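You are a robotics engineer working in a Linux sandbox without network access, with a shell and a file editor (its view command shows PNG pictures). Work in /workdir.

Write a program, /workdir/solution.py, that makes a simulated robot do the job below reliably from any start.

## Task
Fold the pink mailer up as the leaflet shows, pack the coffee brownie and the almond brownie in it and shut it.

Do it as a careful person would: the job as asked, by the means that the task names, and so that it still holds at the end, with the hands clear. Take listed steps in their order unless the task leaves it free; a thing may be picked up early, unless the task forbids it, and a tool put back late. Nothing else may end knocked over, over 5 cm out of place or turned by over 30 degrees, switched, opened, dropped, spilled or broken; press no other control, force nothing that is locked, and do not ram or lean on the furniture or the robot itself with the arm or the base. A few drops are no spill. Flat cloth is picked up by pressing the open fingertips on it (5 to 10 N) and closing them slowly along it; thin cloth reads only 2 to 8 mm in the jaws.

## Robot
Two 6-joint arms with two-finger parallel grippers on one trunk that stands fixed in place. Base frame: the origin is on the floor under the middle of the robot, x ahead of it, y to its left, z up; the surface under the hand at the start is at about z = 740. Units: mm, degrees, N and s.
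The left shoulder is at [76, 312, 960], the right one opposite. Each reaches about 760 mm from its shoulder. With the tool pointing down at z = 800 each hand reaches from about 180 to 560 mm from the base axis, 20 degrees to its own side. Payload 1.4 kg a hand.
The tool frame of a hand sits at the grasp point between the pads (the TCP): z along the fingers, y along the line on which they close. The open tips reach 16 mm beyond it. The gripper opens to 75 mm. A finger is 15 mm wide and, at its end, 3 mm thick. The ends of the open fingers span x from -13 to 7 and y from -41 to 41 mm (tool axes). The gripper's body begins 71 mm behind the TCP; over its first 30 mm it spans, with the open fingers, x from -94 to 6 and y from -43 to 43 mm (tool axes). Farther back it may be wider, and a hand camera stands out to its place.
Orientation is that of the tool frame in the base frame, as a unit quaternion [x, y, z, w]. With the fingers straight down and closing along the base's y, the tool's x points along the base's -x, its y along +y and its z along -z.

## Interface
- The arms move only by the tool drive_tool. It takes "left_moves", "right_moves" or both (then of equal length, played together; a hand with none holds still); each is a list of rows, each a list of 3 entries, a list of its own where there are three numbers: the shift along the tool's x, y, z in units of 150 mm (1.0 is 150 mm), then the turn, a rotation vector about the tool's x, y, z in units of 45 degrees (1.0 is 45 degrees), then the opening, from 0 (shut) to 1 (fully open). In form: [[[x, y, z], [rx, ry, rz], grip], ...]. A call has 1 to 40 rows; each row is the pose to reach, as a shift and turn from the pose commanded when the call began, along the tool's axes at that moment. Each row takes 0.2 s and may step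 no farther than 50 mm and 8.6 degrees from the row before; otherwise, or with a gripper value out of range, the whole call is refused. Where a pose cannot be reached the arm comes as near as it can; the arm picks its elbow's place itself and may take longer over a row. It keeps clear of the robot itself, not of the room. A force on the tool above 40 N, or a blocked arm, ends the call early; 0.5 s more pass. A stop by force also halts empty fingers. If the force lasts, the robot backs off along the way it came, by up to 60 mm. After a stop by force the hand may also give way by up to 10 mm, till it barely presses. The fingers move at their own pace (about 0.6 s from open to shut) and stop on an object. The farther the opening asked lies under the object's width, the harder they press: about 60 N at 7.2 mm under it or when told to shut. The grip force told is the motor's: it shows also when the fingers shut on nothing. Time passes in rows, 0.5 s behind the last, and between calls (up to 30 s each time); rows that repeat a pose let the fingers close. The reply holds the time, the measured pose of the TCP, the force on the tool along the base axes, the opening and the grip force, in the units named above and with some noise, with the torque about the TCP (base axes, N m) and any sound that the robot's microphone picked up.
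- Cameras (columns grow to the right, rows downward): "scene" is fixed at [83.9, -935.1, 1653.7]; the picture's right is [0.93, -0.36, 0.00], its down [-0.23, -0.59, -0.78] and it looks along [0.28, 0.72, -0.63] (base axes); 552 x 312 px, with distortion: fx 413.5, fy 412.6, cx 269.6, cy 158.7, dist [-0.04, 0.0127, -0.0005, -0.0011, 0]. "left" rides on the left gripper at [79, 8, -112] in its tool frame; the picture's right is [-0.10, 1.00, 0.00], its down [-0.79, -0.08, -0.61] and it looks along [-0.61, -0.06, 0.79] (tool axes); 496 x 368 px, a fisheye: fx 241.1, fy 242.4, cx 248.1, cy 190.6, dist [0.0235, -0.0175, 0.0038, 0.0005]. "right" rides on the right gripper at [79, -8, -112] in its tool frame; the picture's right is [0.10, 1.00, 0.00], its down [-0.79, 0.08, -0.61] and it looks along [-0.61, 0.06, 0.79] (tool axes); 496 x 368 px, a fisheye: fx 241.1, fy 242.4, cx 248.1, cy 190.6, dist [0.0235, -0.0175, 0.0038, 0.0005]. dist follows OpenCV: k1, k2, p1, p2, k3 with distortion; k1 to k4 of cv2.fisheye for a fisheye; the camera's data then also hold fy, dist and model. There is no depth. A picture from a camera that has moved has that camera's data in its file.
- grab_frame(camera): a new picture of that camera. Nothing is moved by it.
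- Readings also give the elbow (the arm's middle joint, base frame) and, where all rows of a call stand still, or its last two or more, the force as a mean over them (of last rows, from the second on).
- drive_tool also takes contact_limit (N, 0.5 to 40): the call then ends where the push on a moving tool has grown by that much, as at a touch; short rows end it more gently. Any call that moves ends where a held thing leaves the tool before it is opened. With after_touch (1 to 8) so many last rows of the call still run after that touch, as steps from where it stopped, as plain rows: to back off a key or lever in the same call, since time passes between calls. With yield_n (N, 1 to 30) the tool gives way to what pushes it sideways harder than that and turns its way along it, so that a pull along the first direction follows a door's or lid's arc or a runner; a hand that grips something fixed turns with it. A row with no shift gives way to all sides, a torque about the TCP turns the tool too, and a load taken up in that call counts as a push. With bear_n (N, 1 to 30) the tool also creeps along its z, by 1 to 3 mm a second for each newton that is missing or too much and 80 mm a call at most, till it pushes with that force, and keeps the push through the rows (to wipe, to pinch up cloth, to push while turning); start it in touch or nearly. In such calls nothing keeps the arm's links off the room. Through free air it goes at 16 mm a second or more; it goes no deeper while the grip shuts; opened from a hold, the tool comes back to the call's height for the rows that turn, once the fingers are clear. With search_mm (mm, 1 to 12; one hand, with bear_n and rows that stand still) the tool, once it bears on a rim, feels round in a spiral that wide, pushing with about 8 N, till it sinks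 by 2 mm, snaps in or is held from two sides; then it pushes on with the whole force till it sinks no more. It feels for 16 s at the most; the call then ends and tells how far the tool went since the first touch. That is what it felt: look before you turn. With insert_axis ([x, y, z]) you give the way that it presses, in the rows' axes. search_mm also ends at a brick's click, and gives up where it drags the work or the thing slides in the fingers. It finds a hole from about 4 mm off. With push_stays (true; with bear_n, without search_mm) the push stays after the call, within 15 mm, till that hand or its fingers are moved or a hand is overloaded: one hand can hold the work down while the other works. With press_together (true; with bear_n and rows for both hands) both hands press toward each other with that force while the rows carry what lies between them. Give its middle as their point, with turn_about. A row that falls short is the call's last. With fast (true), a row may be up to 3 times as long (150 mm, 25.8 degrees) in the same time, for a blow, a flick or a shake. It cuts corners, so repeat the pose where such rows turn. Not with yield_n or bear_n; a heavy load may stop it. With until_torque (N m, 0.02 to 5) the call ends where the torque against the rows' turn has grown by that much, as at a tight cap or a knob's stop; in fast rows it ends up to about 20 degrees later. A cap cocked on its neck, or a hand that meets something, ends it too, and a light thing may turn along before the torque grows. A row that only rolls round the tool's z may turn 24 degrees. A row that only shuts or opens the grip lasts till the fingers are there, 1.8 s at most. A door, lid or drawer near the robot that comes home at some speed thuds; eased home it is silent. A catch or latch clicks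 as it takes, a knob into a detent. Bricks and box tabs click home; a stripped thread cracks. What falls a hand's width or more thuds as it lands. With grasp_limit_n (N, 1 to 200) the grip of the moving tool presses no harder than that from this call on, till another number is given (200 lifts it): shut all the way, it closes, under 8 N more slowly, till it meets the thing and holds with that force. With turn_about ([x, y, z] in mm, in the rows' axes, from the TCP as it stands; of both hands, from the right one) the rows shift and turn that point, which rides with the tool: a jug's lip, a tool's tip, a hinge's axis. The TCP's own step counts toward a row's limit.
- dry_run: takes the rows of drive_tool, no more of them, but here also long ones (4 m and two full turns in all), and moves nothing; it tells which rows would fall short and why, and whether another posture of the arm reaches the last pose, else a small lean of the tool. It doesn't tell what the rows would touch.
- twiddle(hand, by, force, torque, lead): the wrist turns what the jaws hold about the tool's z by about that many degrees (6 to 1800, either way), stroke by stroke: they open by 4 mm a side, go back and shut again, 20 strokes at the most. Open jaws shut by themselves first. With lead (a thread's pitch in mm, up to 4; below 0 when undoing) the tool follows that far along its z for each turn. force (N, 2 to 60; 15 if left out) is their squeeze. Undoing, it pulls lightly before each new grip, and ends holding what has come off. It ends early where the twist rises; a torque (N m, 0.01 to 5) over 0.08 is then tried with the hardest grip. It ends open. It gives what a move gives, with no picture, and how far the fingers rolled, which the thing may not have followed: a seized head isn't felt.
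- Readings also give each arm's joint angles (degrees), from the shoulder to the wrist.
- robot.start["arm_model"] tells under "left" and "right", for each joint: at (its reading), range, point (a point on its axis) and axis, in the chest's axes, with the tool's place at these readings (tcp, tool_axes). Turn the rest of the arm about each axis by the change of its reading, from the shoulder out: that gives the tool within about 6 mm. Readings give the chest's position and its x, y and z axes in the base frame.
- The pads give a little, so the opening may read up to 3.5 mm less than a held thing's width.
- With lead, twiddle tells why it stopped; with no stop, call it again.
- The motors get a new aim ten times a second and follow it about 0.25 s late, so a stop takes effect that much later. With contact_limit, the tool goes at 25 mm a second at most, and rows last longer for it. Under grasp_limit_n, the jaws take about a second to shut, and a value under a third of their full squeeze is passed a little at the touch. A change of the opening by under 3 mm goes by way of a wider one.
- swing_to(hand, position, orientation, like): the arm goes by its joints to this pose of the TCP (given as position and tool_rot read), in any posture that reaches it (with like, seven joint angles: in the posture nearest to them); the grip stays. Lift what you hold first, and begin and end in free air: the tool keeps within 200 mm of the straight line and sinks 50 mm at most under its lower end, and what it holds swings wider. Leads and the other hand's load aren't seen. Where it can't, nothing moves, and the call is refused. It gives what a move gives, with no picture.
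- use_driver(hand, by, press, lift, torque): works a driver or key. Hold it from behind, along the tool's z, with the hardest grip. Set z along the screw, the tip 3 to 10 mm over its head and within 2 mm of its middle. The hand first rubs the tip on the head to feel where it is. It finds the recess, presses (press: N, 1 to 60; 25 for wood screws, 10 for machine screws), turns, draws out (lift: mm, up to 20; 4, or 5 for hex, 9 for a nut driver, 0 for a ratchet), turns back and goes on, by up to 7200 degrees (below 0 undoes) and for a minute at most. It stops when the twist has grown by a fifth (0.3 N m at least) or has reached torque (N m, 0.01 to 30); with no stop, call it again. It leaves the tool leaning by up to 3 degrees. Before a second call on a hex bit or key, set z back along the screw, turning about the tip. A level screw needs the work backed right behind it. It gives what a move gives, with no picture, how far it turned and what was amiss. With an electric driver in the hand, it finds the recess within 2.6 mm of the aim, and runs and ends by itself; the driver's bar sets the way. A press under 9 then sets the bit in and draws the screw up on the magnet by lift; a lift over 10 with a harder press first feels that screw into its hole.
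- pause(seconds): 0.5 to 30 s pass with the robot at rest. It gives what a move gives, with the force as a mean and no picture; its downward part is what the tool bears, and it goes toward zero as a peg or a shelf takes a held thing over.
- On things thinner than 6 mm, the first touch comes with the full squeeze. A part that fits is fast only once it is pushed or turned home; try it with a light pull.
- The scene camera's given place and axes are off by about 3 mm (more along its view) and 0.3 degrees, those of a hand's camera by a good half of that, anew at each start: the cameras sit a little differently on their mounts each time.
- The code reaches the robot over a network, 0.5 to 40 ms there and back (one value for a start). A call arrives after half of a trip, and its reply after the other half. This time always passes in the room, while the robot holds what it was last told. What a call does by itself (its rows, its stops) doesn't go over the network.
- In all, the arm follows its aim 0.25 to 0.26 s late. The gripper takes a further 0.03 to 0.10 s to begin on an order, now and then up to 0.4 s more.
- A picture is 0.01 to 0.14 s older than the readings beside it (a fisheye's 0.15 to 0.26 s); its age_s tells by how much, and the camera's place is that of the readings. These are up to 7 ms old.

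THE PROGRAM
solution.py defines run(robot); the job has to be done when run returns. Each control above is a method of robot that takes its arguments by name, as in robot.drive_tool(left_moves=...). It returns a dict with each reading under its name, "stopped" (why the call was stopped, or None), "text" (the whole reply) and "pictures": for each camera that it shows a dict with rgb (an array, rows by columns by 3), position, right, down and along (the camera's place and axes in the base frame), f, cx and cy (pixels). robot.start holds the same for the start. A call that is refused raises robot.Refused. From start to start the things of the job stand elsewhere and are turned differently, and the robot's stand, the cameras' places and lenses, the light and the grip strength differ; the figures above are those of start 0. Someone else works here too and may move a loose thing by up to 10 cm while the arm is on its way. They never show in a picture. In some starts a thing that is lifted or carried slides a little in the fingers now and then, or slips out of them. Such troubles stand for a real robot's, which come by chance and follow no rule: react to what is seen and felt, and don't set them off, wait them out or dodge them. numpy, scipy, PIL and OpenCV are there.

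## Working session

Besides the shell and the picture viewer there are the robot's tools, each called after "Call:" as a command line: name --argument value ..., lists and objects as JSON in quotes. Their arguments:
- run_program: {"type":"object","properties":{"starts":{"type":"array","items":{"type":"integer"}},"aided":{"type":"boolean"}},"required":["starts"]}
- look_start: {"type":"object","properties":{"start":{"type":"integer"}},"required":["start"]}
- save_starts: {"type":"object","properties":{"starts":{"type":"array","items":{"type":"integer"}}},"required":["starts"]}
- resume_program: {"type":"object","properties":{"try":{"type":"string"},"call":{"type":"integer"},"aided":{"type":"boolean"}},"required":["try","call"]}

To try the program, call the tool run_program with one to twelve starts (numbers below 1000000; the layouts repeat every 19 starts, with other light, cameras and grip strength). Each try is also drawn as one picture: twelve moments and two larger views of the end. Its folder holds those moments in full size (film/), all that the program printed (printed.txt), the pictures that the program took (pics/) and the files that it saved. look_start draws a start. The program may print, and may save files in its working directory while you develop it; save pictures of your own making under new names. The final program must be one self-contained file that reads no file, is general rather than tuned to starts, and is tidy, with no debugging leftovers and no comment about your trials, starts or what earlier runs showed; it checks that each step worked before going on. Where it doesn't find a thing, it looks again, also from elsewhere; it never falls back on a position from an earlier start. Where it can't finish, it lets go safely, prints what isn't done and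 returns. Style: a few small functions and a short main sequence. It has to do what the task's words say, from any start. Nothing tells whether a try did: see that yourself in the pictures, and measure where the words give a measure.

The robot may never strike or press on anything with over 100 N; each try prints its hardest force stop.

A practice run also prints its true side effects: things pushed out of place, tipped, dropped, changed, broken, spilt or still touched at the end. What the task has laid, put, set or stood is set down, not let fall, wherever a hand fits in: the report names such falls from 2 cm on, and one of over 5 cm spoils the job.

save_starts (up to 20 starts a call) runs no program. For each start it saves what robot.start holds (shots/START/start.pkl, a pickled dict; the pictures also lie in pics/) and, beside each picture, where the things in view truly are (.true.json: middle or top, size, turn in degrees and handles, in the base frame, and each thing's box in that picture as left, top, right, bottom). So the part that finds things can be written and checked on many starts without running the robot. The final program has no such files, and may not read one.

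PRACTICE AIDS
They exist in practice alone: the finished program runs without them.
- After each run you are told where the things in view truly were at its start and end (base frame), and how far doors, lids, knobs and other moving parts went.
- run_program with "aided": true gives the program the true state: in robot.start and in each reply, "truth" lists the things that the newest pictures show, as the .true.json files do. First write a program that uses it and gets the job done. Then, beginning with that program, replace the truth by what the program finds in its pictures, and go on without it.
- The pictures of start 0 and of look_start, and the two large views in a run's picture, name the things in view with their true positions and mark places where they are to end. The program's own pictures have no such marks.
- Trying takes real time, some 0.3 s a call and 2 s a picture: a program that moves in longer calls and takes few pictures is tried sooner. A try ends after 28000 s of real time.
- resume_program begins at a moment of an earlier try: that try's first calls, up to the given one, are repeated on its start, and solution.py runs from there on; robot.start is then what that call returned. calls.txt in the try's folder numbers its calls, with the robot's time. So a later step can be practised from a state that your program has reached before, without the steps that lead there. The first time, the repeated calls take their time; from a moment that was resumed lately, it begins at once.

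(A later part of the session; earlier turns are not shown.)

```bash
cd /workdir/dev; cat p4_model.py p5_see.py p6_moves.py p6z_look.py
```

```text
# ---------------------------------------------------------------- the mailer
# Its frame: x to the right, y towards the lid, z up, from the middle of the floor's card.

TABLE, CARD = 740.0, 3.0
SIDE, END, HEIGHT = 98.3, 61.5, 63.0
EAR, RIM, INNER, LID, WING = 94.8, 161.5, 168.1, 244.2, 87.0


def mirrored(half):
    return half + [(-x, y) for x, y in half[::-1]]


def panels():
    """Each panel's parent, a point and the axis of its crease, and its outline in the flat blank."""
    notch = [(0, -114.8), (7.1, -117.5), (10.5, -124.5)]
    parts = {"floor": (None, None, None, mirrored([(SIDE, -END), (SIDE, END)])),
             "front": ("floor", (0, -END), -X, mirrored(notch + [(EAR, -124.5), (EAR, -END)])),
             "back": ("floor", (0, END), X, mirrored([(EAR, END), (EAR, END + HEIGHT)])),
             "lid": ("back", (0, END + HEIGHT), X, mirrored([(WING, END + HEIGHT), (WING, LID)])),
             "tuck": ("lid", (0, LID), X, mirrored([(82.8, LID), (82.8, 284), (77, 295), (67, 301)]))}
    ear = [(EAR, 64), (153.2, 64), (153.2, 107.5), (128, 121.2), (EAR, 123.5)]
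    wing = [(WING, 126), (107.5, 132.8), (126.3, 152), (141.7, 176.5), (141.7, 220), (WING, 238)]
    inner = [(INNER, 59.3), (230.4, 56.8), (230.4, 44), (233.2, 43), (233.2, 22), (230.4, 21)]
    for s in (1, -1):
        def part(parent, x, outline, flip=1):
            return parent, (s * x, 0), -s * Y, [(s * u, flip * v) for u, v in outline][::s * flip]

        parts["front ear", s] = part("front", EAR, ear, -1)
        parts["back ear", s] = part("back", EAR, ear)
        parts["wing", s] = part("lid", WING, wing)
        parts["outer", s] = part("floor", SIDE, [(SIDE, -END), (RIM, -END), (RIM, END), (SIDE, END)])
        parts["rim", s] = part(("outer", s), RIM, [(RIM, -59.6), (INNER, -59.3), (INNER, 59.3), (RIM, 59.6)])
        parts["inner", s] = part(("rim", s), INNER, [(u, -v) for u, v in inner] + inner[::-1])
    return parts


PANELS = panels()


def folded(name, angles):
    """Takes points of a panel from the flat blank to where these angles put them."""
    parent, point, axis, _ = PANELS[name]
    if parent is None:
        return np.eye(4)
    return folded(parent, angles) @ hinge((*point, 0), axis * angles.get(name, 0))


def border(name, step):
    """Points all round a panel of the flat blank, and the outward directions there."""
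    corners = np.pad(PANELS[name][3], ((0, 0), (0, 1)))
    return np.array([(a + (b - a) * share, unit(np.cross(b - a, Z))) for a, b in zip(corners, np.roll(corners, -1, 0)) if (a != b).any()
                     for share in np.linspace(0, 1, int(np.linalg.norm(b - a) / step) + 1, endpoint=False)]).transpose(1, 0, 2)


def cut_edge():
    """Points along the flat blank's outer edge, and the outward directions there."""
    def on_card(p):
        return any(cv2.pointPolygonTest(np.float32(outline), tuple(p[:2]), False) >= 0 for *_, outline in PANELS.values())

    return np.array([(p + Z * CARD / 2, out) for name in PANELS for p, out in zip(*border(name, 3))
                     if not (on_card(p + out) or on_card(p + 5 * out))]).transpose(1, 0, 2)


BORDERS = {name: border(name, 30)[0] for name in PANELS}
OUTLINE, OUTWARD = cut_edge()
CONTENTS = np.array([(u, v, z) for u in (-66, 66) for v in (-46, 52) for z in (5, 22)])


def shape(box, angles):
    """The borders of all panels in the base frame."""
    poses = {None: box}
    for name, (parent, point, axis, _) in PANELS.items():
        poses[name] = poses[parent] @ hinge((*point, 0), axis * angles.get(name, 0)) if parent else box
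    return [apply(poses[name], BORDERS[name]) for name in PANELS]


def lying(x, y, yaw):
    return pose([x, y, TABLE + CARD / 2], turn(Z * yaw))


# ---------------------------------------------------------------- seeing

def stencil(outlines, yaw, step):
    """A kernel that averages a plan view over these outlines."""
    half = int(max(np.linalg.norm(outline, axis=1).max() for outline in outlines) / step) + 2
    kernel = np.zeros((2 * half + 1, 2 * half + 1), np.uint8)
    for outline in outlines:
        cv2.fillPoly(kernel, [np.int32(16 * (outline @ turn(Z * yaw)[:2, :2].T / step + half))], 1, cv2.LINE_8, 4)
    return np.float32(kernel / kernel.sum())


def best_match(rate, xs, ys, yaws):
    """The best of the marks that a function gives for each yaw to all places of a plan view, and its pose."""
    marks = np.array([rate(yaw) for yaw in yaws])
    k, j, i = np.unravel_index(marks.argmax(), marks.shape)
    return marks.max(), lying(xs[i], ys[j], yaws[k])


def find_blank(camera):
    """The flat blank's rough pose, or None."""
    xs, ys = np.arange(-100, 900, 8), np.arange(-700, 700, 8)
    plan, outlines = camera.plan(camera.card, xs, ys, TABLE + CARD), [points[:, :2] for points in BORDERS.values()]
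    mark, box = best_match(lambda yaw: cv2.filter2D(plan, -1, stencil(outlines, yaw, 8)), xs, ys, np.arange(0, 360, 4))
    return box if mark > 0.55 else None


def find_leaflet(camera, box):
    """The x at which the bare table ends beyond the flat blank."""
    xs, ys = np.arange(box[0, 3], 1000, 2), np.arange(-100, 101, 10)
    other = camera.plan(camera.pink - camera.yellow > 0.22, xs, ys, TABLE)
    blank_end = apply(box, OUTLINE)[:, 0].max()
    other[:, xs < blank_end] = 0
    other[:, -40:] = 1
    lasting = cv2.blur(other, (30, 1), anchor=(0, 0))
    return np.percentile(xs[((other > 0.5) & (lasting > 0.8)).argmax(1)], 30)


def rectangle(left, right, low, high):
    return np.array([(left, low), (right, low), (right, high), (left, high)])


WRAPPER = rectangle(-50, 50, -18, 18)
AROUND = [rectangle(-50, 50, 22, 30), rectangle(-50, 50, -30, -22), rectangle(55, 63, -18, 18), rectangle(-63, -55, -18, 18)]


def find_brownie(camera, name, near, reach, far):
    """A brownie's pose within reach of a place: where its wrapper stands out on all four sides. None if nowhere."""
    if name == "almond":
        colour = np.clip(-0.4 * camera.yellow - 0.7 * camera.pink, -0.1, 0.4)
    else:
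        colour = 0.6 * camera.light - camera.yellow - 3 * np.maximum(abs(camera.pink - 0.08) - 0.14, 0)
    bare = (camera.lit > 0.9) & (camera.yellow > -0.2) & (abs(camera.pink) < 0.15)

    def search(near, reach, step, yaws):
        def mean(image, outline, yaw):
            return cv2.filter2D(image, -1, stencil([outline], yaw, step))

        def rate(yaw):
            sides = [mean(around, side, yaw) for side in AROUND]
            return mean(inside, WRAPPER, yaw) - 0.7 * np.max(sides, 0) - 0.3 * np.mean(sides, 0) - unlikely

        xs, ys = (np.arange(middle - reach - 70, middle + reach + 71, step) for middle in near[:2])
        plan, wood, card = (camera.plan(image, xs, ys, TABLE + 19) for image in (colour, bare, camera.card > 0.5))
        weighted, wood, card = (cv2.blur(image, (180 // step, 180 // step)) for image in (plan * wood, wood, card))
        around = np.maximum(plan, weighted / (wood + 1e-3) - 0.08)
        inside = cv2.morphologyEx(plan, cv2.MORPH_CLOSE, np.ones((10 // step | 1,) * 2))
        unlikely = 2 * np.maximum(0.5 - wood - card, 0) + (xs > far - 45) + (np.hypot(xs - near[0], ys[:, None] - near[1]) > reach)
        return best_match(rate, xs, ys, yaws)

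    _, found = search(near, reach, 3, np.arange(0, 180, 10))
    mark, found = search(found[:, 3], 9, 1, heading(found[:, 0]) + np.arange(-9, 10, 1.5))
    note('mark', round(float(mark), 2))
    return found if mark > (0.14 if camera.fisheye and reach > 200 else 0.09) else None


def silhouette(camera, borders, contents):
    mask = np.zeros(camera.card.shape, np.uint8)
    pixels = np.int32(16 * camera.project(np.vstack(borders)))
    for part in np.split(pixels, np.cumsum([len(points) for points in borders[:-1]])):
        cv2.fillPoly(mask, [part], 1, cv2.LINE_8, 4)
    return cv2.fillConvexPoly(mask, cv2.convexHull(np.int32(camera.project(contents))), 0)


def climb(rate, x, moves, steps):
    """Goes uphill along these moves, in ever finer steps."""
    best = rate(x)
    for step in steps:
        before = None
        while best != before:
            before = best
            for move in [sign * step * move for move in moves for sign in (1, -1)]:
                while (mark := rate(x + move)) > best:
                    best, x = mark, x + move
    return x


def fit_mailer(cameras, box, angles, unsure=(), locked=()):
    """The mailer's pose and angles whose silhouettes cover the most pink, and how well they do.

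    Angles that are neither flat nor locked are refined; those that are unsure are tried over their whole range.
    """
    names = [name for name in PANELS if (angles[name] or name in unsure) and name not in locked]
    first = np.array([*box[:2, 3], heading(box[:, 0]), *[angles[name] for name in names]], float)
    moves = dict(zip(["x", "y", "yaw", *names], np.diag([1, 1, 0.5] + [1.5] * len(names))))
    if "back" in moves and "lid" in moves:
        moves["slant"] = moves["back"] - moves["lid"]

    def masks(x):
        borders = shape(lying(*x[:3]), {**angles, **dict(zip(names, x[3:]))})
        return [silhouette(camera, borders, apply(lying(*x[:3]), CONTENTS * ("front" in locked))) for camera in cameras]

    def rate(x):
        covered = sum(cv2.mean(camera.card, mask)[0] * cv2.countNonZero(mask) for camera, mask in zip(cameras, masks(x)))
        return covered - 3 * np.abs(x - first)[3:].sum() - 1000 * np.maximum(-8 - x[3:], 0).sum()

    x = first
    for _ in range(2):
        x = climb(rate, x, list(moves.values())[:3], (16, 4))
        for name in [name for name in names if name in unsure]:
            x = max([x] + [x + moves[name] / 1.5 * (angle - x[3 + names.index(name)]) for angle in range(0, 121, 6)], key=rate)
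    x = climb(rate, x, moves.values(), (4, 2, 1, 0.5))
    inside = np.concatenate([camera.card[mask > 0] for camera, mask in zip(cameras, masks(x))])
    return lying(*x[:3]), {**angles, **dict(zip(names, x[3:]))}, inside.sum() / max(abs(inside).sum(), 2000)


def find_edges(camera, points, outward, reach):
    """Where the pink ends, near these points of the camera's frame: pixels, and which were found."""
    px = camera.pixels(points)
    normal = camera.pixels(points + outward) - px
    normal /= np.linalg.norm(normal, axis=1)[:, None] + 1e-9
    d = np.arange(-reach - 3, reach + 3.01, 0.5)
    line = px[:, None] + d[None, :, None] * normal[:, None]
    pink, lit = sample(camera.pink, line), sample(camera.lit, line)
    fall = (pink[:, 4:-8] - pink[:, 8:-4]) * (np.minimum(lit[:, :-12], lit[:, 12:]) > 0.5)
    k, i = fall[:, 1:-1].argmax(1) + 1, np.arange(len(px))
    a, b, c = fall[i, k - 1], fall[i, k], fall[i, k + 1]
    shift = d[6:-6][k] + 0.25 * np.clip((a - c) / (a - 2 * b + c - 1e-9), -2, 2)
    return px + shift[:, None] * normal, b > 0.12


def fit_blank(camera, seen):
    """The flat blank's pose in the camera's frame and its covariance; None where too few edges agree."""
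    def covered(x):
        spots = apply(nudge(x) @ seen, OUTLINE - 8 * OUTWARD)
        return sample(camera.card, camera.pixels(spots)[:, None]).sum() - 0.1 * (x[3:] ** 2).sum()

    seen = nudge(climb(covered, np.zeros(6), np.diag([3, 3, 0, 1, 1, 1]), (4, 2, 1))) @ seen
    along = np.cross(Z, OUTWARD)
    for reach in (20, 14, 8, 4, 3):
        points = apply(seen, OUTLINE)
        tangent = camera.pixels(points + along @ seen[:3, :3].T) - camera.pixels(points)
        target, found = find_edges(camera, points, OUTWARD @ seen[:3, :3].T, reach)
        normal = (tangent[:, ::-1] * [1, -1] / (np.linalg.norm(tangent, axis=1)[:, None] + 1e-9))[found]
        for _ in range(5):
            miss, J = slopes(lambda x: ((camera.pixels(apply(nudge(x) @ seen, OUTLINE[found])) - target[found]) * normal).sum(1), np.zeros(6))
            weight = 1 / (1 + (miss / (0.3 + reach / 8)) ** 2)
            firm = (J.T * weight) @ J + np.diag([1, 1, 1, 10, 10, 10]) * (0.3 if reach > 10 else 1e-3)
            seen = nudge(-np.linalg.solve(firm, (J.T * weight) @ miss)) @ seen
    note(f'{(abs(miss) < 0.8).sum()}/{found.sum()}')
    if (abs(miss) < 0.8).sum() < max(200, 0.7 * found.sum()):
        return None
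    return seen, 8 * np.linalg.inv(firm) + np.diag([0.4, 0.4, 0.4, 0.1, 0.1, 0.1]) ** 2


# ---------------------------------------------------------------- moves

PAD, CORNER, TOE, SLOPE, CHISEL, HEEL = np.array([(-2.0, 0, 16), (4, 0, 16), (-8, 0, 16), (-41, 0, -26), (4, 20, 16), (6, 0, -71)])
ENDS = {"front": -1, "back": 1}


def leaning(p, lean, towards=0, roll=0):
    """A fingertip's pose: the hand leans towards a heading, and so does its camera unless the hand is rolled."""
    return pose(p, turn(Z * towards) @ turn(Y * lean) @ turn(Z * roll) @ np.diag([1.0, -1, -1]))


def hold(hands, arm, p, lean, towards, gap=45, force=17, level=1.5):
    """Presses the card down under both fingertips; the push stays."""
    down = leaning((*p, level), lean, towards)
    above = pose(-down[:3, 2] * 40 + Z * 70) @ down
    hands.place(hands.path(arm, CORNER).jaws(gap).swing(above).to(pose(Z * 25) @ down).to(pose(Z * 8) @ down, pace=9))
    hands.play(hands.path(arm, CORNER).to(down, pace=1.5).to(push=-Z * force).wait(1))


def lift_off(hands, arm, up=90):
    return hands.path(arm, arm.point * [1, arm.side, 1]).to(push=[0, 0, 0]).by(Z * up)


def withdraw(hands):
    """Lets go, and draws the hands that are low back along their fingers and up."""
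    paths = [Path(arm).jaws(arm.gap + 14, 3).to(push=[0, 0, 0]) for arm in hands.both if arm.place[2, 3] < TABLE + 215]
    if paths:
        hands.play(*[path.by(-path.T[:3, 2] * 60, pace=15).by(Z * 50) for path in paths])


class Span:
    """A pinch that lifts a flat flap: one fingertip stands in its crease, the other takes its edge, and the hand rolls."""

    def __init__(self, hands, arm, crease, inward, camera, width, lean=0):
        self.hands, self.arm, self.inward, self.width = hands, arm, inward, width
        self.start = spot((*crease, 0), lean * np.array([cos(camera), sin(camera)]), camera)
        self.x = 4 if lean else -2

    def path(self, gap):
        return self.hands.path(self.arm, [self.x, np.sign(self.start[:3, 1] @ self.inward) * gap / 2, 16])

    def at(self, roll, inside, up):
        return pose(self.start[:3, 3] + self.inward * inside + Z * up, turn(np.cross(Z, self.inward) * roll) @ self.start[:3, :3])

    def lift(self, top):
        hands, width, inside = self.hands, self.width, (72 - self.width) / 2 - 1.5
        hands.place(self.path(72).jaws(72).swing(self.at(-2, inside, 76)).to(self.at(-2, inside, 6)))
        hands.play(self.path(72).to(self.at(-2, inside, 1), pace=1.2).to(push=-Z * 9).wait(1))
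        hands.play(self.path(72).jaws(width + 1, 3).to(push=-Z * 18).jaws(width - 6, 4), grasp_limit_n=20)
        report(hands, 'squeezed')
        hands.play(self.path(width).to(self.at(top, -1.5, 1), push=-Z * 11 / sin(top), pace=6).wait(1))
        report(hands, f'roll {top}', self.arm.name)

    def drop(self, roll, gap=72):
        hands = self.hands
        hands.play(self.path(self.width).to(self.at(roll, -1.5, 1), pace=6).wait(1))
        hands.play(self.path(gap).jaws(gap, 3))
        path = self.path(gap).to(push=[0, 0, 0])
        hands.play(path.by(-path.T[:3, 2] * 45, pace=12))
        report(hands, 'opened', self.arm.name)


# ---------------------------------------------------------------- looking and sliding

SURVEY = leaning([150, -15, 215], 33)
SHUT_JAWS = np.array([(4, 0, 21), (4, 42, -60), (4, -42, -60)])
VIEWS = [SURVEY, spot([60, 0, 150]), spot([150, 20, 110], (27, 0), -25), leaning([190, 30, 110], 50, 0, -90),
         spot([40, -50, 110], (0, -31)), spot([-30, 60, 100], (17, -11), -105), spot([90, 100, 110], (6, -6), 10),
         leaning([150, 0, 130], 35, 0, 170), spot([120, -30, 100], (-11, 6), -63)]


def over_mailer(hands, low=(340, -50), high=(435, 50)):
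    """A frame at the mailer, square to the robot and within easy reach."""
    return pose([*np.clip(hands.box[:2, 3], low, high), 0]) @ ROBOT


def park(hands, *arms):
    hands.play(*[Path(arm).jaws(0).swing(leaning([340, 360, 220], 15)) for arm in arms])


def stand_aside(hands, *arms):
    hands.play(*[Path(arm).jaws(0).swing(spot([510, -10, 240], camera=160)) for arm in arms])


def see_table(hands):
    """Finds the flat blank, the leaflet and the brownies."""
    stand_aside(hands, *hands.both)
    for arm in (None, None, *hands.both):
        if arm:
            park(hands, arm)
        camera = hands.look(arm)
        box = find_blank(camera)
        if box is not None:
            hands.box = fit_mailer([camera], box, hands.angles)[0]
            hands.far = find_leaflet(camera, hands.box)
            hands.brownies = {name: find_brownie(camera, name, [450, 0], 620, hands.far) for name in ("almond", "coffee")}
            return
    raise NotDone("the mailer was not found")


def calibrate(hands):
    """Learns the errors of both arms' readings from how their cameras see the flat blank."""
    see_table(hands)
    for _ in range(3):
        box = hands.box
        for arm in hands.both:
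            arm.sights, arm.error = [], arm.error * 0
            frame = over_mailer(hands, (340, -30 - 40 * arm.side), (400, 30 - 40 * arm.side))
            for view in [view for view in VIEWS if Path(arm, frame).room(view) > 2]:
                hands.play(Path(arm, frame).swing(view).wait(1))
                camera = hands.look(arm)
                fit = fit_blank(camera, inv(camera.pose) @ box)
                if fit:
                    arm.calibrate(box @ inv(fit[0]), fit[1])
                    note(arm.name[0], round(arm.misfit))
            hands.play(Path(arm, frame).swing(SURVEY))
            stand_aside(hands, arm)
        see_table(hands)
        moved = apart(box, hands.box)
        if np.linalg.norm(moved * [1, 1, 0, 0, 0, 3]) < 5 and min(len(arm.sights) for arm in hands.both) >= 3:
            return
    raise NotDone("the hands' cameras did not get a steady view of the blank")


def locate(hands, expected=None):
    """Looks at the mailer from both sides and measures its pose and its angles, above all those that should have changed."""
    expected = expected or {}
    unsure = [name for name in expected if expected[name] > 0]
    for _ in range(3):
        frame = over_mailer(hands)
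        hands.play(*[Path(arm, frame).jaws(0).swing(SURVEY).wait(1) for arm in hands.both])
        cameras = [hands.look(arm) for arm in hands.both]
        for arm, camera in zip(hands.both, cameras):
            cv2.fillConvexPoly(camera.card, np.int32(camera.project(apply(arm.place, SHUT_JAWS))), 0)
        hands.box, hands.angles, fit = fit_mailer(cameras, hands.box, {**hands.angles, **expected}, unsure, hands.locked)
        if fit > 0.7 and np.linalg.norm(apart(frame, over_mailer(hands))[:2]) < 60:
            return
        unsure, expected = [name for name in PANELS if name != "floor"], {}
    raise NotDone("the mailer was lost from sight")


def reaching(arm, p):
    """A fingertip on a point of the base frame: the hand leans outward, away from the trunk, and far off towards its shoulder."""
    home = (arm.base[:2, 3] - p[:2])[::-1] * [-arm.side, 1]
    far = np.interp(np.linalg.norm(home), (420, 710), (0, 1))
    lean = unit(home) * 52 * far + [18 * (1 - far), np.clip((300 - p[0]) / 4, 0, 20)]
    return spot(apply(inv(ROBOT), p) * [arm.side, 1, 1], lean, 0)


def slide(hands, trails, force=5):
    """Presses a fingertip on the first point of each arm's trail and draws what is under it along, pulling harder while it lags."""
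    def ends(step):
        return [step(Path(arm), reaching(arm, trail[0])) for arm, trail in trails.items()]

    hands.place(*ends(lambda path, T: path.jaws(0).swing(pose([20, 0, 90]) @ T).to(pose(Z * 25) @ T).to(pose(Z * 8) @ T, pace=9)), within=3)
    hands.play(*ends(lambda path, T: path.to(T, pace=1.5).to(push=-Z * force).wait(1)))
    count, more = len(next(iter(trails.values()))), dict.fromkeys(trails, 0)
    for first in range(1, count + 20, 4):
        paths = [Path(arm) for arm in trails]
        for path in paths:
            for i in np.unique(np.minimum(range(first, first + 4), count - 1)):
                before, T = (reaching(path.arm, p) for p in trails[path.arm][i - 1:i + 1])
                step = (T - before)[:3, 3]
                path.to(T, push=more[path.arm] + force * (0.5 * step / (np.linalg.norm(step) + 0.2) - Z))
        hands.play(*[path.wait(1) for path in paths])
        for path in paths:
            more[path.arm] += 0.8 * (path.arm.felt() - path.arm.push) @ path.frame[:3, :3] * [1, 1, 0]
        report(hands, f'slid {first}/{count}')
        if first + 4 >= count and max(np.linalg.norm((path.T - path.local(path.arm.place))[:2, 3]) for path in paths) < 3:
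            break
    paths = [Path(arm) for arm in trails]
    hands.play(*[path.to(path.local(path.arm.place), push=-Z * force).to(push=[0, 0, 0]).by([20, 0, 90]) for path in paths])


def far_end(hands, box):
    """The least x of the leaning leaflet's foot that leaves room for the mailer at this pose."""
    return (np.vstack(shape(box, hands.angles)) - Z * TABLE).dot([1, 0, -0.5]).max()


def bring(hands):
    """Slides and turns the mailer to its station straight ahead, stroke by stroke and clear of the leaflet."""
    x, yaw = hands.station
    for slack in [1.4] + [1] * 8:
        miss = wrap(yaw - heading(hands.box[:, 0]))
        if (np.abs([hands.box[0, 3] - x, hands.box[1, 3], miss]) < slack * np.array([10, 20, 4.5])).all():
            return
        stroke = miss / np.ceil(abs(miss) / 62 + 1e-6)
        goal = lying(x if stroke == miss else max(x, hands.box[0, 3] - 20), 0, heading(hands.box[:, 0]) + stroke)
        count = int((np.linalg.norm(apart(hands.box, goal)[:2]) + 2 * abs(stroke)) / 9) + 3
        poses = [between(hands.box, goal, share) for share in np.linspace(0, 1, count)]
        limit = max(hands.far - 8, far_end(hands, hands.box))
        poses = [pose(-X * max(0, far_end(hands, T) - limit)) @ T for T in poses]
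        across = hands.box[:3, :3].T @ turn(Z * -stroke / 2) @ Y * (128 if hands.angles["back"] > 30 else 112)
        try:
            slide(hands, {arm: [apply(T, Z * CARD - across * arm.side) for T in poses] for arm in hands.both})
            hands.box = poses[-1]
        except Bumped:
            withdraw(hands)
        locate(hands)
    raise NotDone("the mailer could not be slid into place")
```

```bash
cd /workdir/dev; cat p7_fold.py p8_pack.py
```

```text
# ---------------------------------------------------------------- folding

def spring(angle, rest, stiffness):
    """The torque that a crease takes at this angle when it last came to rest at that one."""
    return stiffness * np.clip(angle - rest, 0, 0.44 * angle + 6)


def table(x, *rows):
    """Interpolates rows of numbers by their first column."""
    first, *others = np.transpose(rows)
    return [np.interp(x, first, column) for column in others]


def loosen_side(hands, arm):
    span = Span(hands, arm, (INNER, -14), -X, -90, 62, 15)
    span.lift(45)
    span.drop(22)


def loosen_back(hands, arm):
    span = Span(hands, arm, (118, 63), -Y, 0, 58)
    span.lift(58)
    span.drop(22, 64)


def loosen_front(hands, arm):
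    span = Span(hands, arm, (60, -END), Y, 0, 60, 22)
    span.lift(41)
    span.drop(22)


def push_back(hands, arm, top, holder):
    """Sweeps the back wall up to this angle from the side."""
    def at(angle):
        r, u, lean = table(angle, (4, 80, 100, 60), (8, 75, 90, 62), (20, 68, 86, 70), (32, 60, 82, 75), (60, 50, 78, 76),
                           (100, 52, 74, 72), (120, 54, 72, 60), (140, 54, 70, 52))
        return leaning([u, END + r * cos(angle), r * sin(angle)], lean, -5, -90)

    def add(path, angle, rest, more=0):
        force = more + (spring(angle, rest, 4.4) + 30 * cos(angle) * (angle > rest)) / 55
        path.to(at(angle), push=(Z * cos(angle) - Y * sin(angle)) * force, pace=8)

    rest = hands.angles["back"]
    first = max(4, rest - 16)
    entry = pose(X * 90) @ at(first)
    hands.place(hands.path(arm, CORNER).jaws(0).swing(pose([20, 0, 70]) @ entry).to(entry, pace=15))
    hold(hands, hands.other(arm), *holder)
    path = hands.path(arm, CORNER).to(at(first), pace=12)
    for angle in np.linspace(first, top, 12):
        add(path, angle, rest + 5)
    add(path, top, rest + 5, 5 * (top > 120))
    hands.play(path.wait(3))
    report(hands, 'back top', 'scene')
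    path, rest = hands.path(arm, CORNER), 0.56 * top - 3
    for angle in np.linspace(top, rest - 18, 7):
        add(path, angle, rest)
    hands.play(path.to(push=[0, 0, 0]).by(X * 110, pace=15).by([20, 0, 70]))
    hands.play(lift_off(hands, hands.other(arm), 60))
    report(hands, 'back free', 'scene')


def start_back(hands, arm):
    push_back(hands, arm, 88, ((15, -28), 25, -5, 52))


def finish_back(hands, arm):
    push_back(hands, arm, 140, ((0, -100), 45, -22, 30))


def at_front(angle):
    """The pose of the near fingertip on the outside of the front wall."""
    r, tilt, lean = table(angle, (0, 59, 22, 12), (16, 54, 25, 12), (30, 52, 27, 12), (50, 50, 26, 17), (70, 48, 18, 22),
                          (90, 48, 10, 27), (115, 49, 8, 32), (140, 50, 8, 32))
    return spot([68, -END - r * cos(angle), r * sin(angle)], (lean, -tilt), 0)


def push_front(hands, arm):
    """Gets the near finger's pad under the front wall's edge and sweeps the wall up."""
    def add(path, angle, rest, more=0):
        path.to(at_front(angle), push=(Z * cos(angle) + Y * sin(angle)) * (more + spring(angle, rest, 4.4) / 55), pace=8)

    tip, entry = CHISEL, pose(-Y * 16) @ at_front(4)
    hands.place(hands.path(arm, tip).jaws(40).swing(pose([0, 30, 100]) @ entry).to(pose(Z * 40) @ entry).to(pose(Z * 16) @ entry, pace=12), within=3)
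    hands.place(hands.path(arm, tip).to(entry, pace=4))
    hold(hands, hands.other(arm), (12, 28), 40, 0, 24)
    path = hands.path(arm, tip)
    for angle in np.linspace(4, 140, 12):
        add(path, angle, hands.angles["front"], *table(angle, (4, 0), (16, 1.3), (45, 1.8), (70, 0.6), (90, 0)))
    add(path, 140, hands.angles["front"], 5)
    hands.play(path.wait(3))
    report(hands, 'front top', 'scene')
    path = hands.path(arm, tip)
    for angle in np.linspace(140, 66, 6):
        add(path, angle, 76)
    hands.play(path.by(Z * 40, pace=15).by([60, 0, 50]))
    hands.play(lift_off(hands, hands.other(arm), 80))
    report(hands, 'front free', 'scene')


def fold_ear(hands, arm, wall):
    """Bends the ear of the front or back wall well past square."""
    end, ear, upright = ENDS[wall], (wall + " ear", 1), hands.angles[wall] > 86
    reach, high, rest = (40, 42, 75) if upright else (44, 20, 0)
    keys = ([(0, -35, 42), (60, -5, 42), (160, 0, 42)] if wall == "front" else
            [(30, -10, 54), (90, -42, 52), (160, -68, 46)] if upright else [(30, -3, 42), (90, -40, 42), (160, -68, 42)])

    def add(path, angle, rest):
        panel = folded(ear, {wall: hands.angles[wall], ear: angle})
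        yaw, lean = table(angle, *keys)
        return path.to(leaning(np.maximum(apply(panel, [EAR + reach, end * (END + high), -5]), [0, -200, 8]), lean, yaw, -90),
                       push=panel[:3, 2] * spring(angle, rest, 1.44) / (reach + 2), pace=10)

    sweep = np.linspace(0.7 * rest - 32, 160, 10)
    first = add(hands.path(arm), sweep[0], rest).T
    hands.place(hands.path(arm).jaws(0).swing(pose([70, 0, 60]) @ first).to(pose([45, 0, 10]) @ first), within=3)
    path = hands.path(arm).to(first, pace=12)
    for angle in sweep:
        add(path, angle, rest)
    hands.play(path.wait(2))
    report(hands, wall + ' ear top', 'scene')
    path = hands.path(arm)
    for angle in range(140, 59, -20):
        add(path, angle, 82)
    hands.play(path.by([60, 0, 30], pace=20))
    report(hands, wall + ' ear free', 'scene')


def fold_ears(hands, arm):
    hold(hands, hands.other(arm), (140, -12), 15, 0, 55)
    fold_ear(hands, arm, "back")
    fold_ear(hands, arm, "front")
    hands.play(lift_off(hands, hands.other(arm), 90))


def sideways(p, lean, pitch=20):
    """A pose with the jaws closing across a side wall, pitched away from the lid."""
    return pose(p, turn(Y * lean) @ turn(X * pitch) @ leaning(p, 0, -90)[:3, :3])


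def square_walls(hands, arm):
    """Stands the front and back walls upright by bearing on their ears; the other hand keeps them so."""
    def path(wall):
        return hands.path(arms[wall], SLOPE + Y * (31 if wall == "back" else 10))

    def at(wall, share):
        ear, first = (wall + " ear", 1), hands.angles[wall]
        panel = folded(ear, {wall: first + share * (94 - first), ear: hands.angles[ear[0], arms[wall].side]})
        return leaning(apply(panel, [EAR + 30, ENDS[wall] * 121.4, 0]), 42, 0, 180)

    holder = hands.other(arm)
    arms = {"front": arm, "back": holder}
    hands.place(*[path(wall).jaws(62 * (wall == "back")).swing(pose([50, -20, 60]) @ at(wall, 0)).to(pose(Z * 20) @ at(wall, 0), pace=15)
                  for wall in arms], within=2.5)
    hands.play(*[path(wall).to(at(wall, 0), pace=4).to(push=-Z * 6).wait(1) for wall in arms])
    report(hands, 'landed', 'scene')
    paths = {"front": path("front"), "back": path("back").wait(3)}
    for wall in arms:
        for share in np.linspace(0, 1, 8)[1:]:
            paths[wall].to(at(wall, share), push=[0, -1.5 * ENDS[wall], -6 - 5 * share], pace=7)
    hands.play(*[path.wait(2) for path in paths.values()])
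    report(hands, 'squared', 'scene')
    hands.play(hands.path(holder, SLOPE).to(push=-Z * 20).wait(2))
    hands.play(lift_off(hands, arm, 30).by([70, 0, 20]), hands.path(holder, SLOPE).wait(4).jaws(48, 3))
    report(hands, 'pressed', 'scene')


ROLL = ((12, 28, 38, 0, 68, 20, 0.2, -0.4), (28, 40, 34, 0, 74, 24, 0.6, -0.4), (38, 48, 32, 28, 76, 28, 0.8, -0.2),
        (48, 55, 31, 56, 76, 32, 0.9, 0), (66, 76, 30, 56, 72, 37, 1.6, 0.4), (76, 90, 30, 50, 58, 46, 2, 1),
        (84, 104, 30, 45, 44, 50, 2.4, 1.6), (89, 120, 30, 39, 31, 50, 2.6, 2.4), (90, 136, 32, 32, 22, 49, 2.6, 2.5),
        (90, 152, 36, 24, 14, 48, 2.4, 2.5), (90, 168, 40, 17, 6, 48, 2, 2.5))


def roll_side(hands, arm):
    """Scoops a side up by its inner wall and pinches it over the ears."""
    hands.place(hands.path(arm, PAD).jaws(0).swing(sideways([270, 24, 80], 60)).to(sideways([255, 24, 30], 60)), within=3)
    hands.place(hands.path(arm, PAD).to(sideways([245, 24, 6], 60), pace=6))
    path = hands.path(arm, PAD).to(sideways([216, 24, 6], 60), pace=10)
    for outer, bend, reach, gap, lean, pitch, inward, down in ROLL:
        angles = {("outer", 1): outer, ("rim", 1): bend / 2, ("inner", 1): bend / 2}
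        touch = apply(folded(("inner", 1), angles), [INNER + reach, 24, -2])
        path.jaws(gap).to(sideways(touch, lean, pitch) @ pose(-Y * gap / 2), push=[-inward, 0, -down], pace=16)
    hands.play(path.wait(1), grasp_limit_n=35)
    report(hands, 'rolled', 'scene')


def press_rim(hands, arm, gap, force, lean=0):
    """The jaws hold a side together while the gripper's body bears on its rim."""
    path = hands.path(arm, HEEL).to(sideways([95.5, -42, 66], lean, 48), push=-Z * min(force, 14), pace=8)
    hands.play(path.jaws(gap, 2).to(push=-Z * force).wait(3))
    report(hands, f'rim {gap} {force} {lean}', 'scene')


def take_side(hands, arm):
    """Holds the box by a side that is home."""
    above = pose(Z * 70) @ sideways([95.5, -42, 66], 0, 48)
    hands.place(hands.path(arm, HEEL).jaws(36).swing(pose([10, 0, 40]) @ above).to(above), within=2.5)
    hands.play(hands.path(arm, HEEL).by(-Z * 64, pace=10).by(-Z * 6, pace=3).jaws(12, 3))
    press_rim(hands, arm, 8, 13)


def lock_side(hands, arm, holder):
    """Presses a rolled side home, with the jaws firm and light by turns, till its tabs are heard to click."""
    hands.play(hands.path(arm, HEEL).jaws(16).to(sideways([95.5, -42, 66], 0, 48), push=-Z * 10, pace=8).wait(3))
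    press_rim(hands, arm, 7, 14)
    if holder:
        with suppress(Bumped):
            press_rim(hands, arm, 10.2, 25, -2)
        hands.play(hands.path(holder, SLOPE).to(push=[0, 0, 0], rows=10).by(Z * 14, pace=3).by([50, 0, 50]))
    for lean, force in ((-3, 27), (-6, 28), (-3, 29.5), (-6, 30), (0, 28), (-3, 30), (-9, 30)) * 2:
        with suppress(Bumped):
            press_rim(hands, arm, 7, 14, lean)
            if "click" in hands.heard:
                return
            press_rim(hands, arm, 10.2, force, lean)


def let_go(hands, *arms):
    hands.play(*[hands.path(arm, HEEL).jaws(34, 3).to(push=[0, 0, 0]).by([0, -20, 90], pace=20) for arm in arms])
    report(hands, 'free', 'scene')


# ---------------------------------------------------------------- the brownies

LEAN = 12


def viewing(arm, p):
    """A pose from which the hand's camera looks down on a point of the table."""
    target = apply(inv(ROBOT), [p[0], p[1], TABLE]) * [arm.side, 1, 1]
    out = target - [300, 60, 0]
    eye = target + unit(out) * (np.clip(np.linalg.norm(out) - 110, 170, 320) - np.linalg.norm(out)) + Z * 340
    R = turn(np.cross(Z, unit(out)) * 13) @ facing(target - eye, -out)
    return pose(eye - R @ [80, 0, -134], R)


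def find(hands, name):
    """Looks for a brownie where it was last seen, then all over the table."""
    last, side = hands.brownies[name], -1 if name == "almond" else 1
    places = [] if last is None else [last[:2, 3]]
    for place in places + [(x, y * side) for y in (350, 20, -350) for x in (480, 300, 620)]:
        arm = hands.nearest(place)
        if hands.other(arm).place[1, 3] * arm.side < 280:
            park(hands, hands.other(arm))
        hands.play(Path(arm).jaws(0).swing(viewing(arm, place)).wait(1))
        hands.brownies[name] = find_brownie(hands.look(arm), name, place, 260, hands.far)
        if hands.brownies[name] is not None:
            return hands.brownies[name]
    raise NotDone(f"the {name} brownie was not found")


def grasps(arm, brownie, leans):
    """The best way to take a brownie across its width with one of these leans: its frame and the lean. None if out of reach."""
    def mark(frame, lean):
        path = Path(arm, frame, PAD)
        tools = [path.frame @ T @ path.tool for T in (leaning([0, 0, 9], lean), above(lean))]
        trunk = min(max(x - 210, z - 905) for T in tools for x, _, z in apply(T, [(80, 0, -118), (-80, 0, -85), (-44, 0, -170)]))
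        return min(*map(arm.room, tools), trunk, 12) - abs(lean) / 8

    best = max(((brownie @ pose(R=turn(Z * flip)), lean) for flip in (0, 180) for lean in leans), key=lambda way: mark(*way))
    return best if mark(*best) > -abs(best[1]) / 8 else None


def above(lean):
    return leaning([0, 0, 34], lean) @ pose(-Z * 55)


def pick(hands, arm, name, leans):
    """Takes a brownie, after a last look from close above, and lifts it a little. Gives the hand's lean, or None."""
    for _ in range(3):
        brownie = hands.brownies[name]
        way = grasps(arm, brownie, leans)
        if way is None:
            return None
        hands.place(Path(arm, way[0], PAD).jaws(75).swing(above(way[1])).wait(1), within=3)
        found = find_brownie(hands.look(arm), name, brownie[:, 3], 130, hands.far)
        if found is None:
            return None
        hands.brownies[name] = found
        if np.linalg.norm(apart(brownie, found)[:2]) < 15 and abs(found[:, 0] @ brownie[:, 0]) > cos(12):
            break
    else:
        return None
    frame, lean = found @ pose(R=turn(Z * 180 * (found[:, 0] @ way[0][:, 0] < 0))), way[1]
    hands.place(Path(arm, frame, PAD).to(leaning([0, 0, 30], lean), pace=15), within=2.5)
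    hands.play(Path(arm, frame, PAD).to(leaning([0, 0, 9], lean), pace=5).wait(1).jaws(0, 9), grasp_limit_n=20)
    report(hands, 'gripped')
    hands.play(Path(arm, frame, PAD).by(Z * 16, pace=8, push=Z * 1.2).wait(1))
    report(hands, 'lifted', 'scene')
    if 34 < arm.gap < 46:
        return lean
    withdraw(hands)
    return None


def set_down(hands, arm, frame, down):
    hands.play(Path(arm, frame, PAD).to(down, push=-Z * 2, pace=4).wait(2))
    report(hands, 'down', 'scene')
    hands.play(Path(arm, frame, PAD).jaws(46, 4).to(push=[0, 0, 0]).to(down @ pose(-Z * 25), pace=8).to(down @ pose(-Z * 95), pace=18))


def rake(hands, arm, name):
    """Hooks a fingertip behind a brownie that is too far off to be taken, and draws it towards the shoulder."""
    brownie = hands.brownies[name]
    away = unit((brownie - arm.base)[:3, 3] * [1, 1, 0])
    behind = brownie[:3, 3] + away * (16 + 1 / (abs(away @ brownie[:3, :2]) / [52, 20]).max()) + Z * 7
    slide(hands, {arm: behind - np.arange(0, 140, 9)[:, None] * away}, 3)
    hands.brownies[name] = pose(-away * 120) @ brownie


def clear_away(hands, name, leans=(0, 15, -15, 30, -30, 45)):
    """Sees to it that a brownie lies out of the way of the folding, and within easy reach."""
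    for _ in range(6):
        brownie = find(hands, name)
        arm = hands.nearest(brownie[:, 3] - hands.box[:, 3])
        clear = max(400, 25 - (apply(hands.box, OUTLINE)[:, 1] * arm.side).min())
        if (apply(brownie, np.pad(WRAPPER, ((0, 0), (0, 1))))[:, 1] * -arm.side).min() > clear and grasps(arm, brownie, [LEAN]):
            return
        others = [T[:2, 3] for key, T in hands.brownies.items() if key != name and T is not None]
        goal = next(p for p in (np.array([x, -arm.side * (clear + 45)]) for x in (385, 520, 250)) if all(np.linalg.norm(p - q) > 120 for q in others))
        try:
            if grasps(arm, brownie, leans) is None:
                rake(hands, arm, name)
            elif (lean := pick(hands, arm, name, leans)) is not None:
                down = leaning([abs(goal[1]), goal[0], 8], lean, -90)
                hands.place(Path(arm, ROBOT, PAD).swing(pose(Z * 17) @ down), within=4)
                set_down(hands, arm, ROBOT, down)
                hands.brownies[name] = lying(*goal, 0)
        except Bumped:
            withdraw(hands)
    raise NotDone(f"the {name} brownie could not be moved out of the way")


def is_packed(hands, brownie):
    return (abs(apply(inv(hands.box) @ brownie, np.pad(WRAPPER, ((0, 0), (0, 1))))[:, :2]) < [84, 60]).all()


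def pack(hands, name, v, tilt):
    """Lays a brownie lengthwise in the box, so far behind its middle; the hand tilts away from the wall."""
    down = hinge([0, v, 14], X * -tilt) @ leaning([0, v, 14], LEAN)
    for _ in range(5):
        brownie = find(hands, name)
        if is_packed(hands, brownie):
            return
        arm = hands.nearest(brownie[:, 3] - hands.box[:, 3])
        try:
            if grasps(arm, brownie, [LEAN]) is None:
                clear_away(hands, name)
            elif pick(hands, arm, name, [LEAN]) is not None:
                hands.play(hands.path(arm, PAD).swing(pose([230, -20 - v, 14]) @ down).to(pose([175, -20 - v, 80]) @ down, pace=22))
                hands.place(hands.path(arm, PAD).to(pose([17, -9, 80]) @ down, pace=25), within=2.5)
                hands.play(hands.path(arm, PAD).to(pose([5, -8, 22]) @ down, pace=12).to(pose([2, -4, 8]) @ down, pace=5))
                set_down(hands, arm, hands.box, down)
                hands.brownies[name] = hands.box @ pose(Y * v)
        except Bumped:
            withdraw(hands)
        locate(hands)
    raise NotDone(f"the {name} brownie is not in the box")
```

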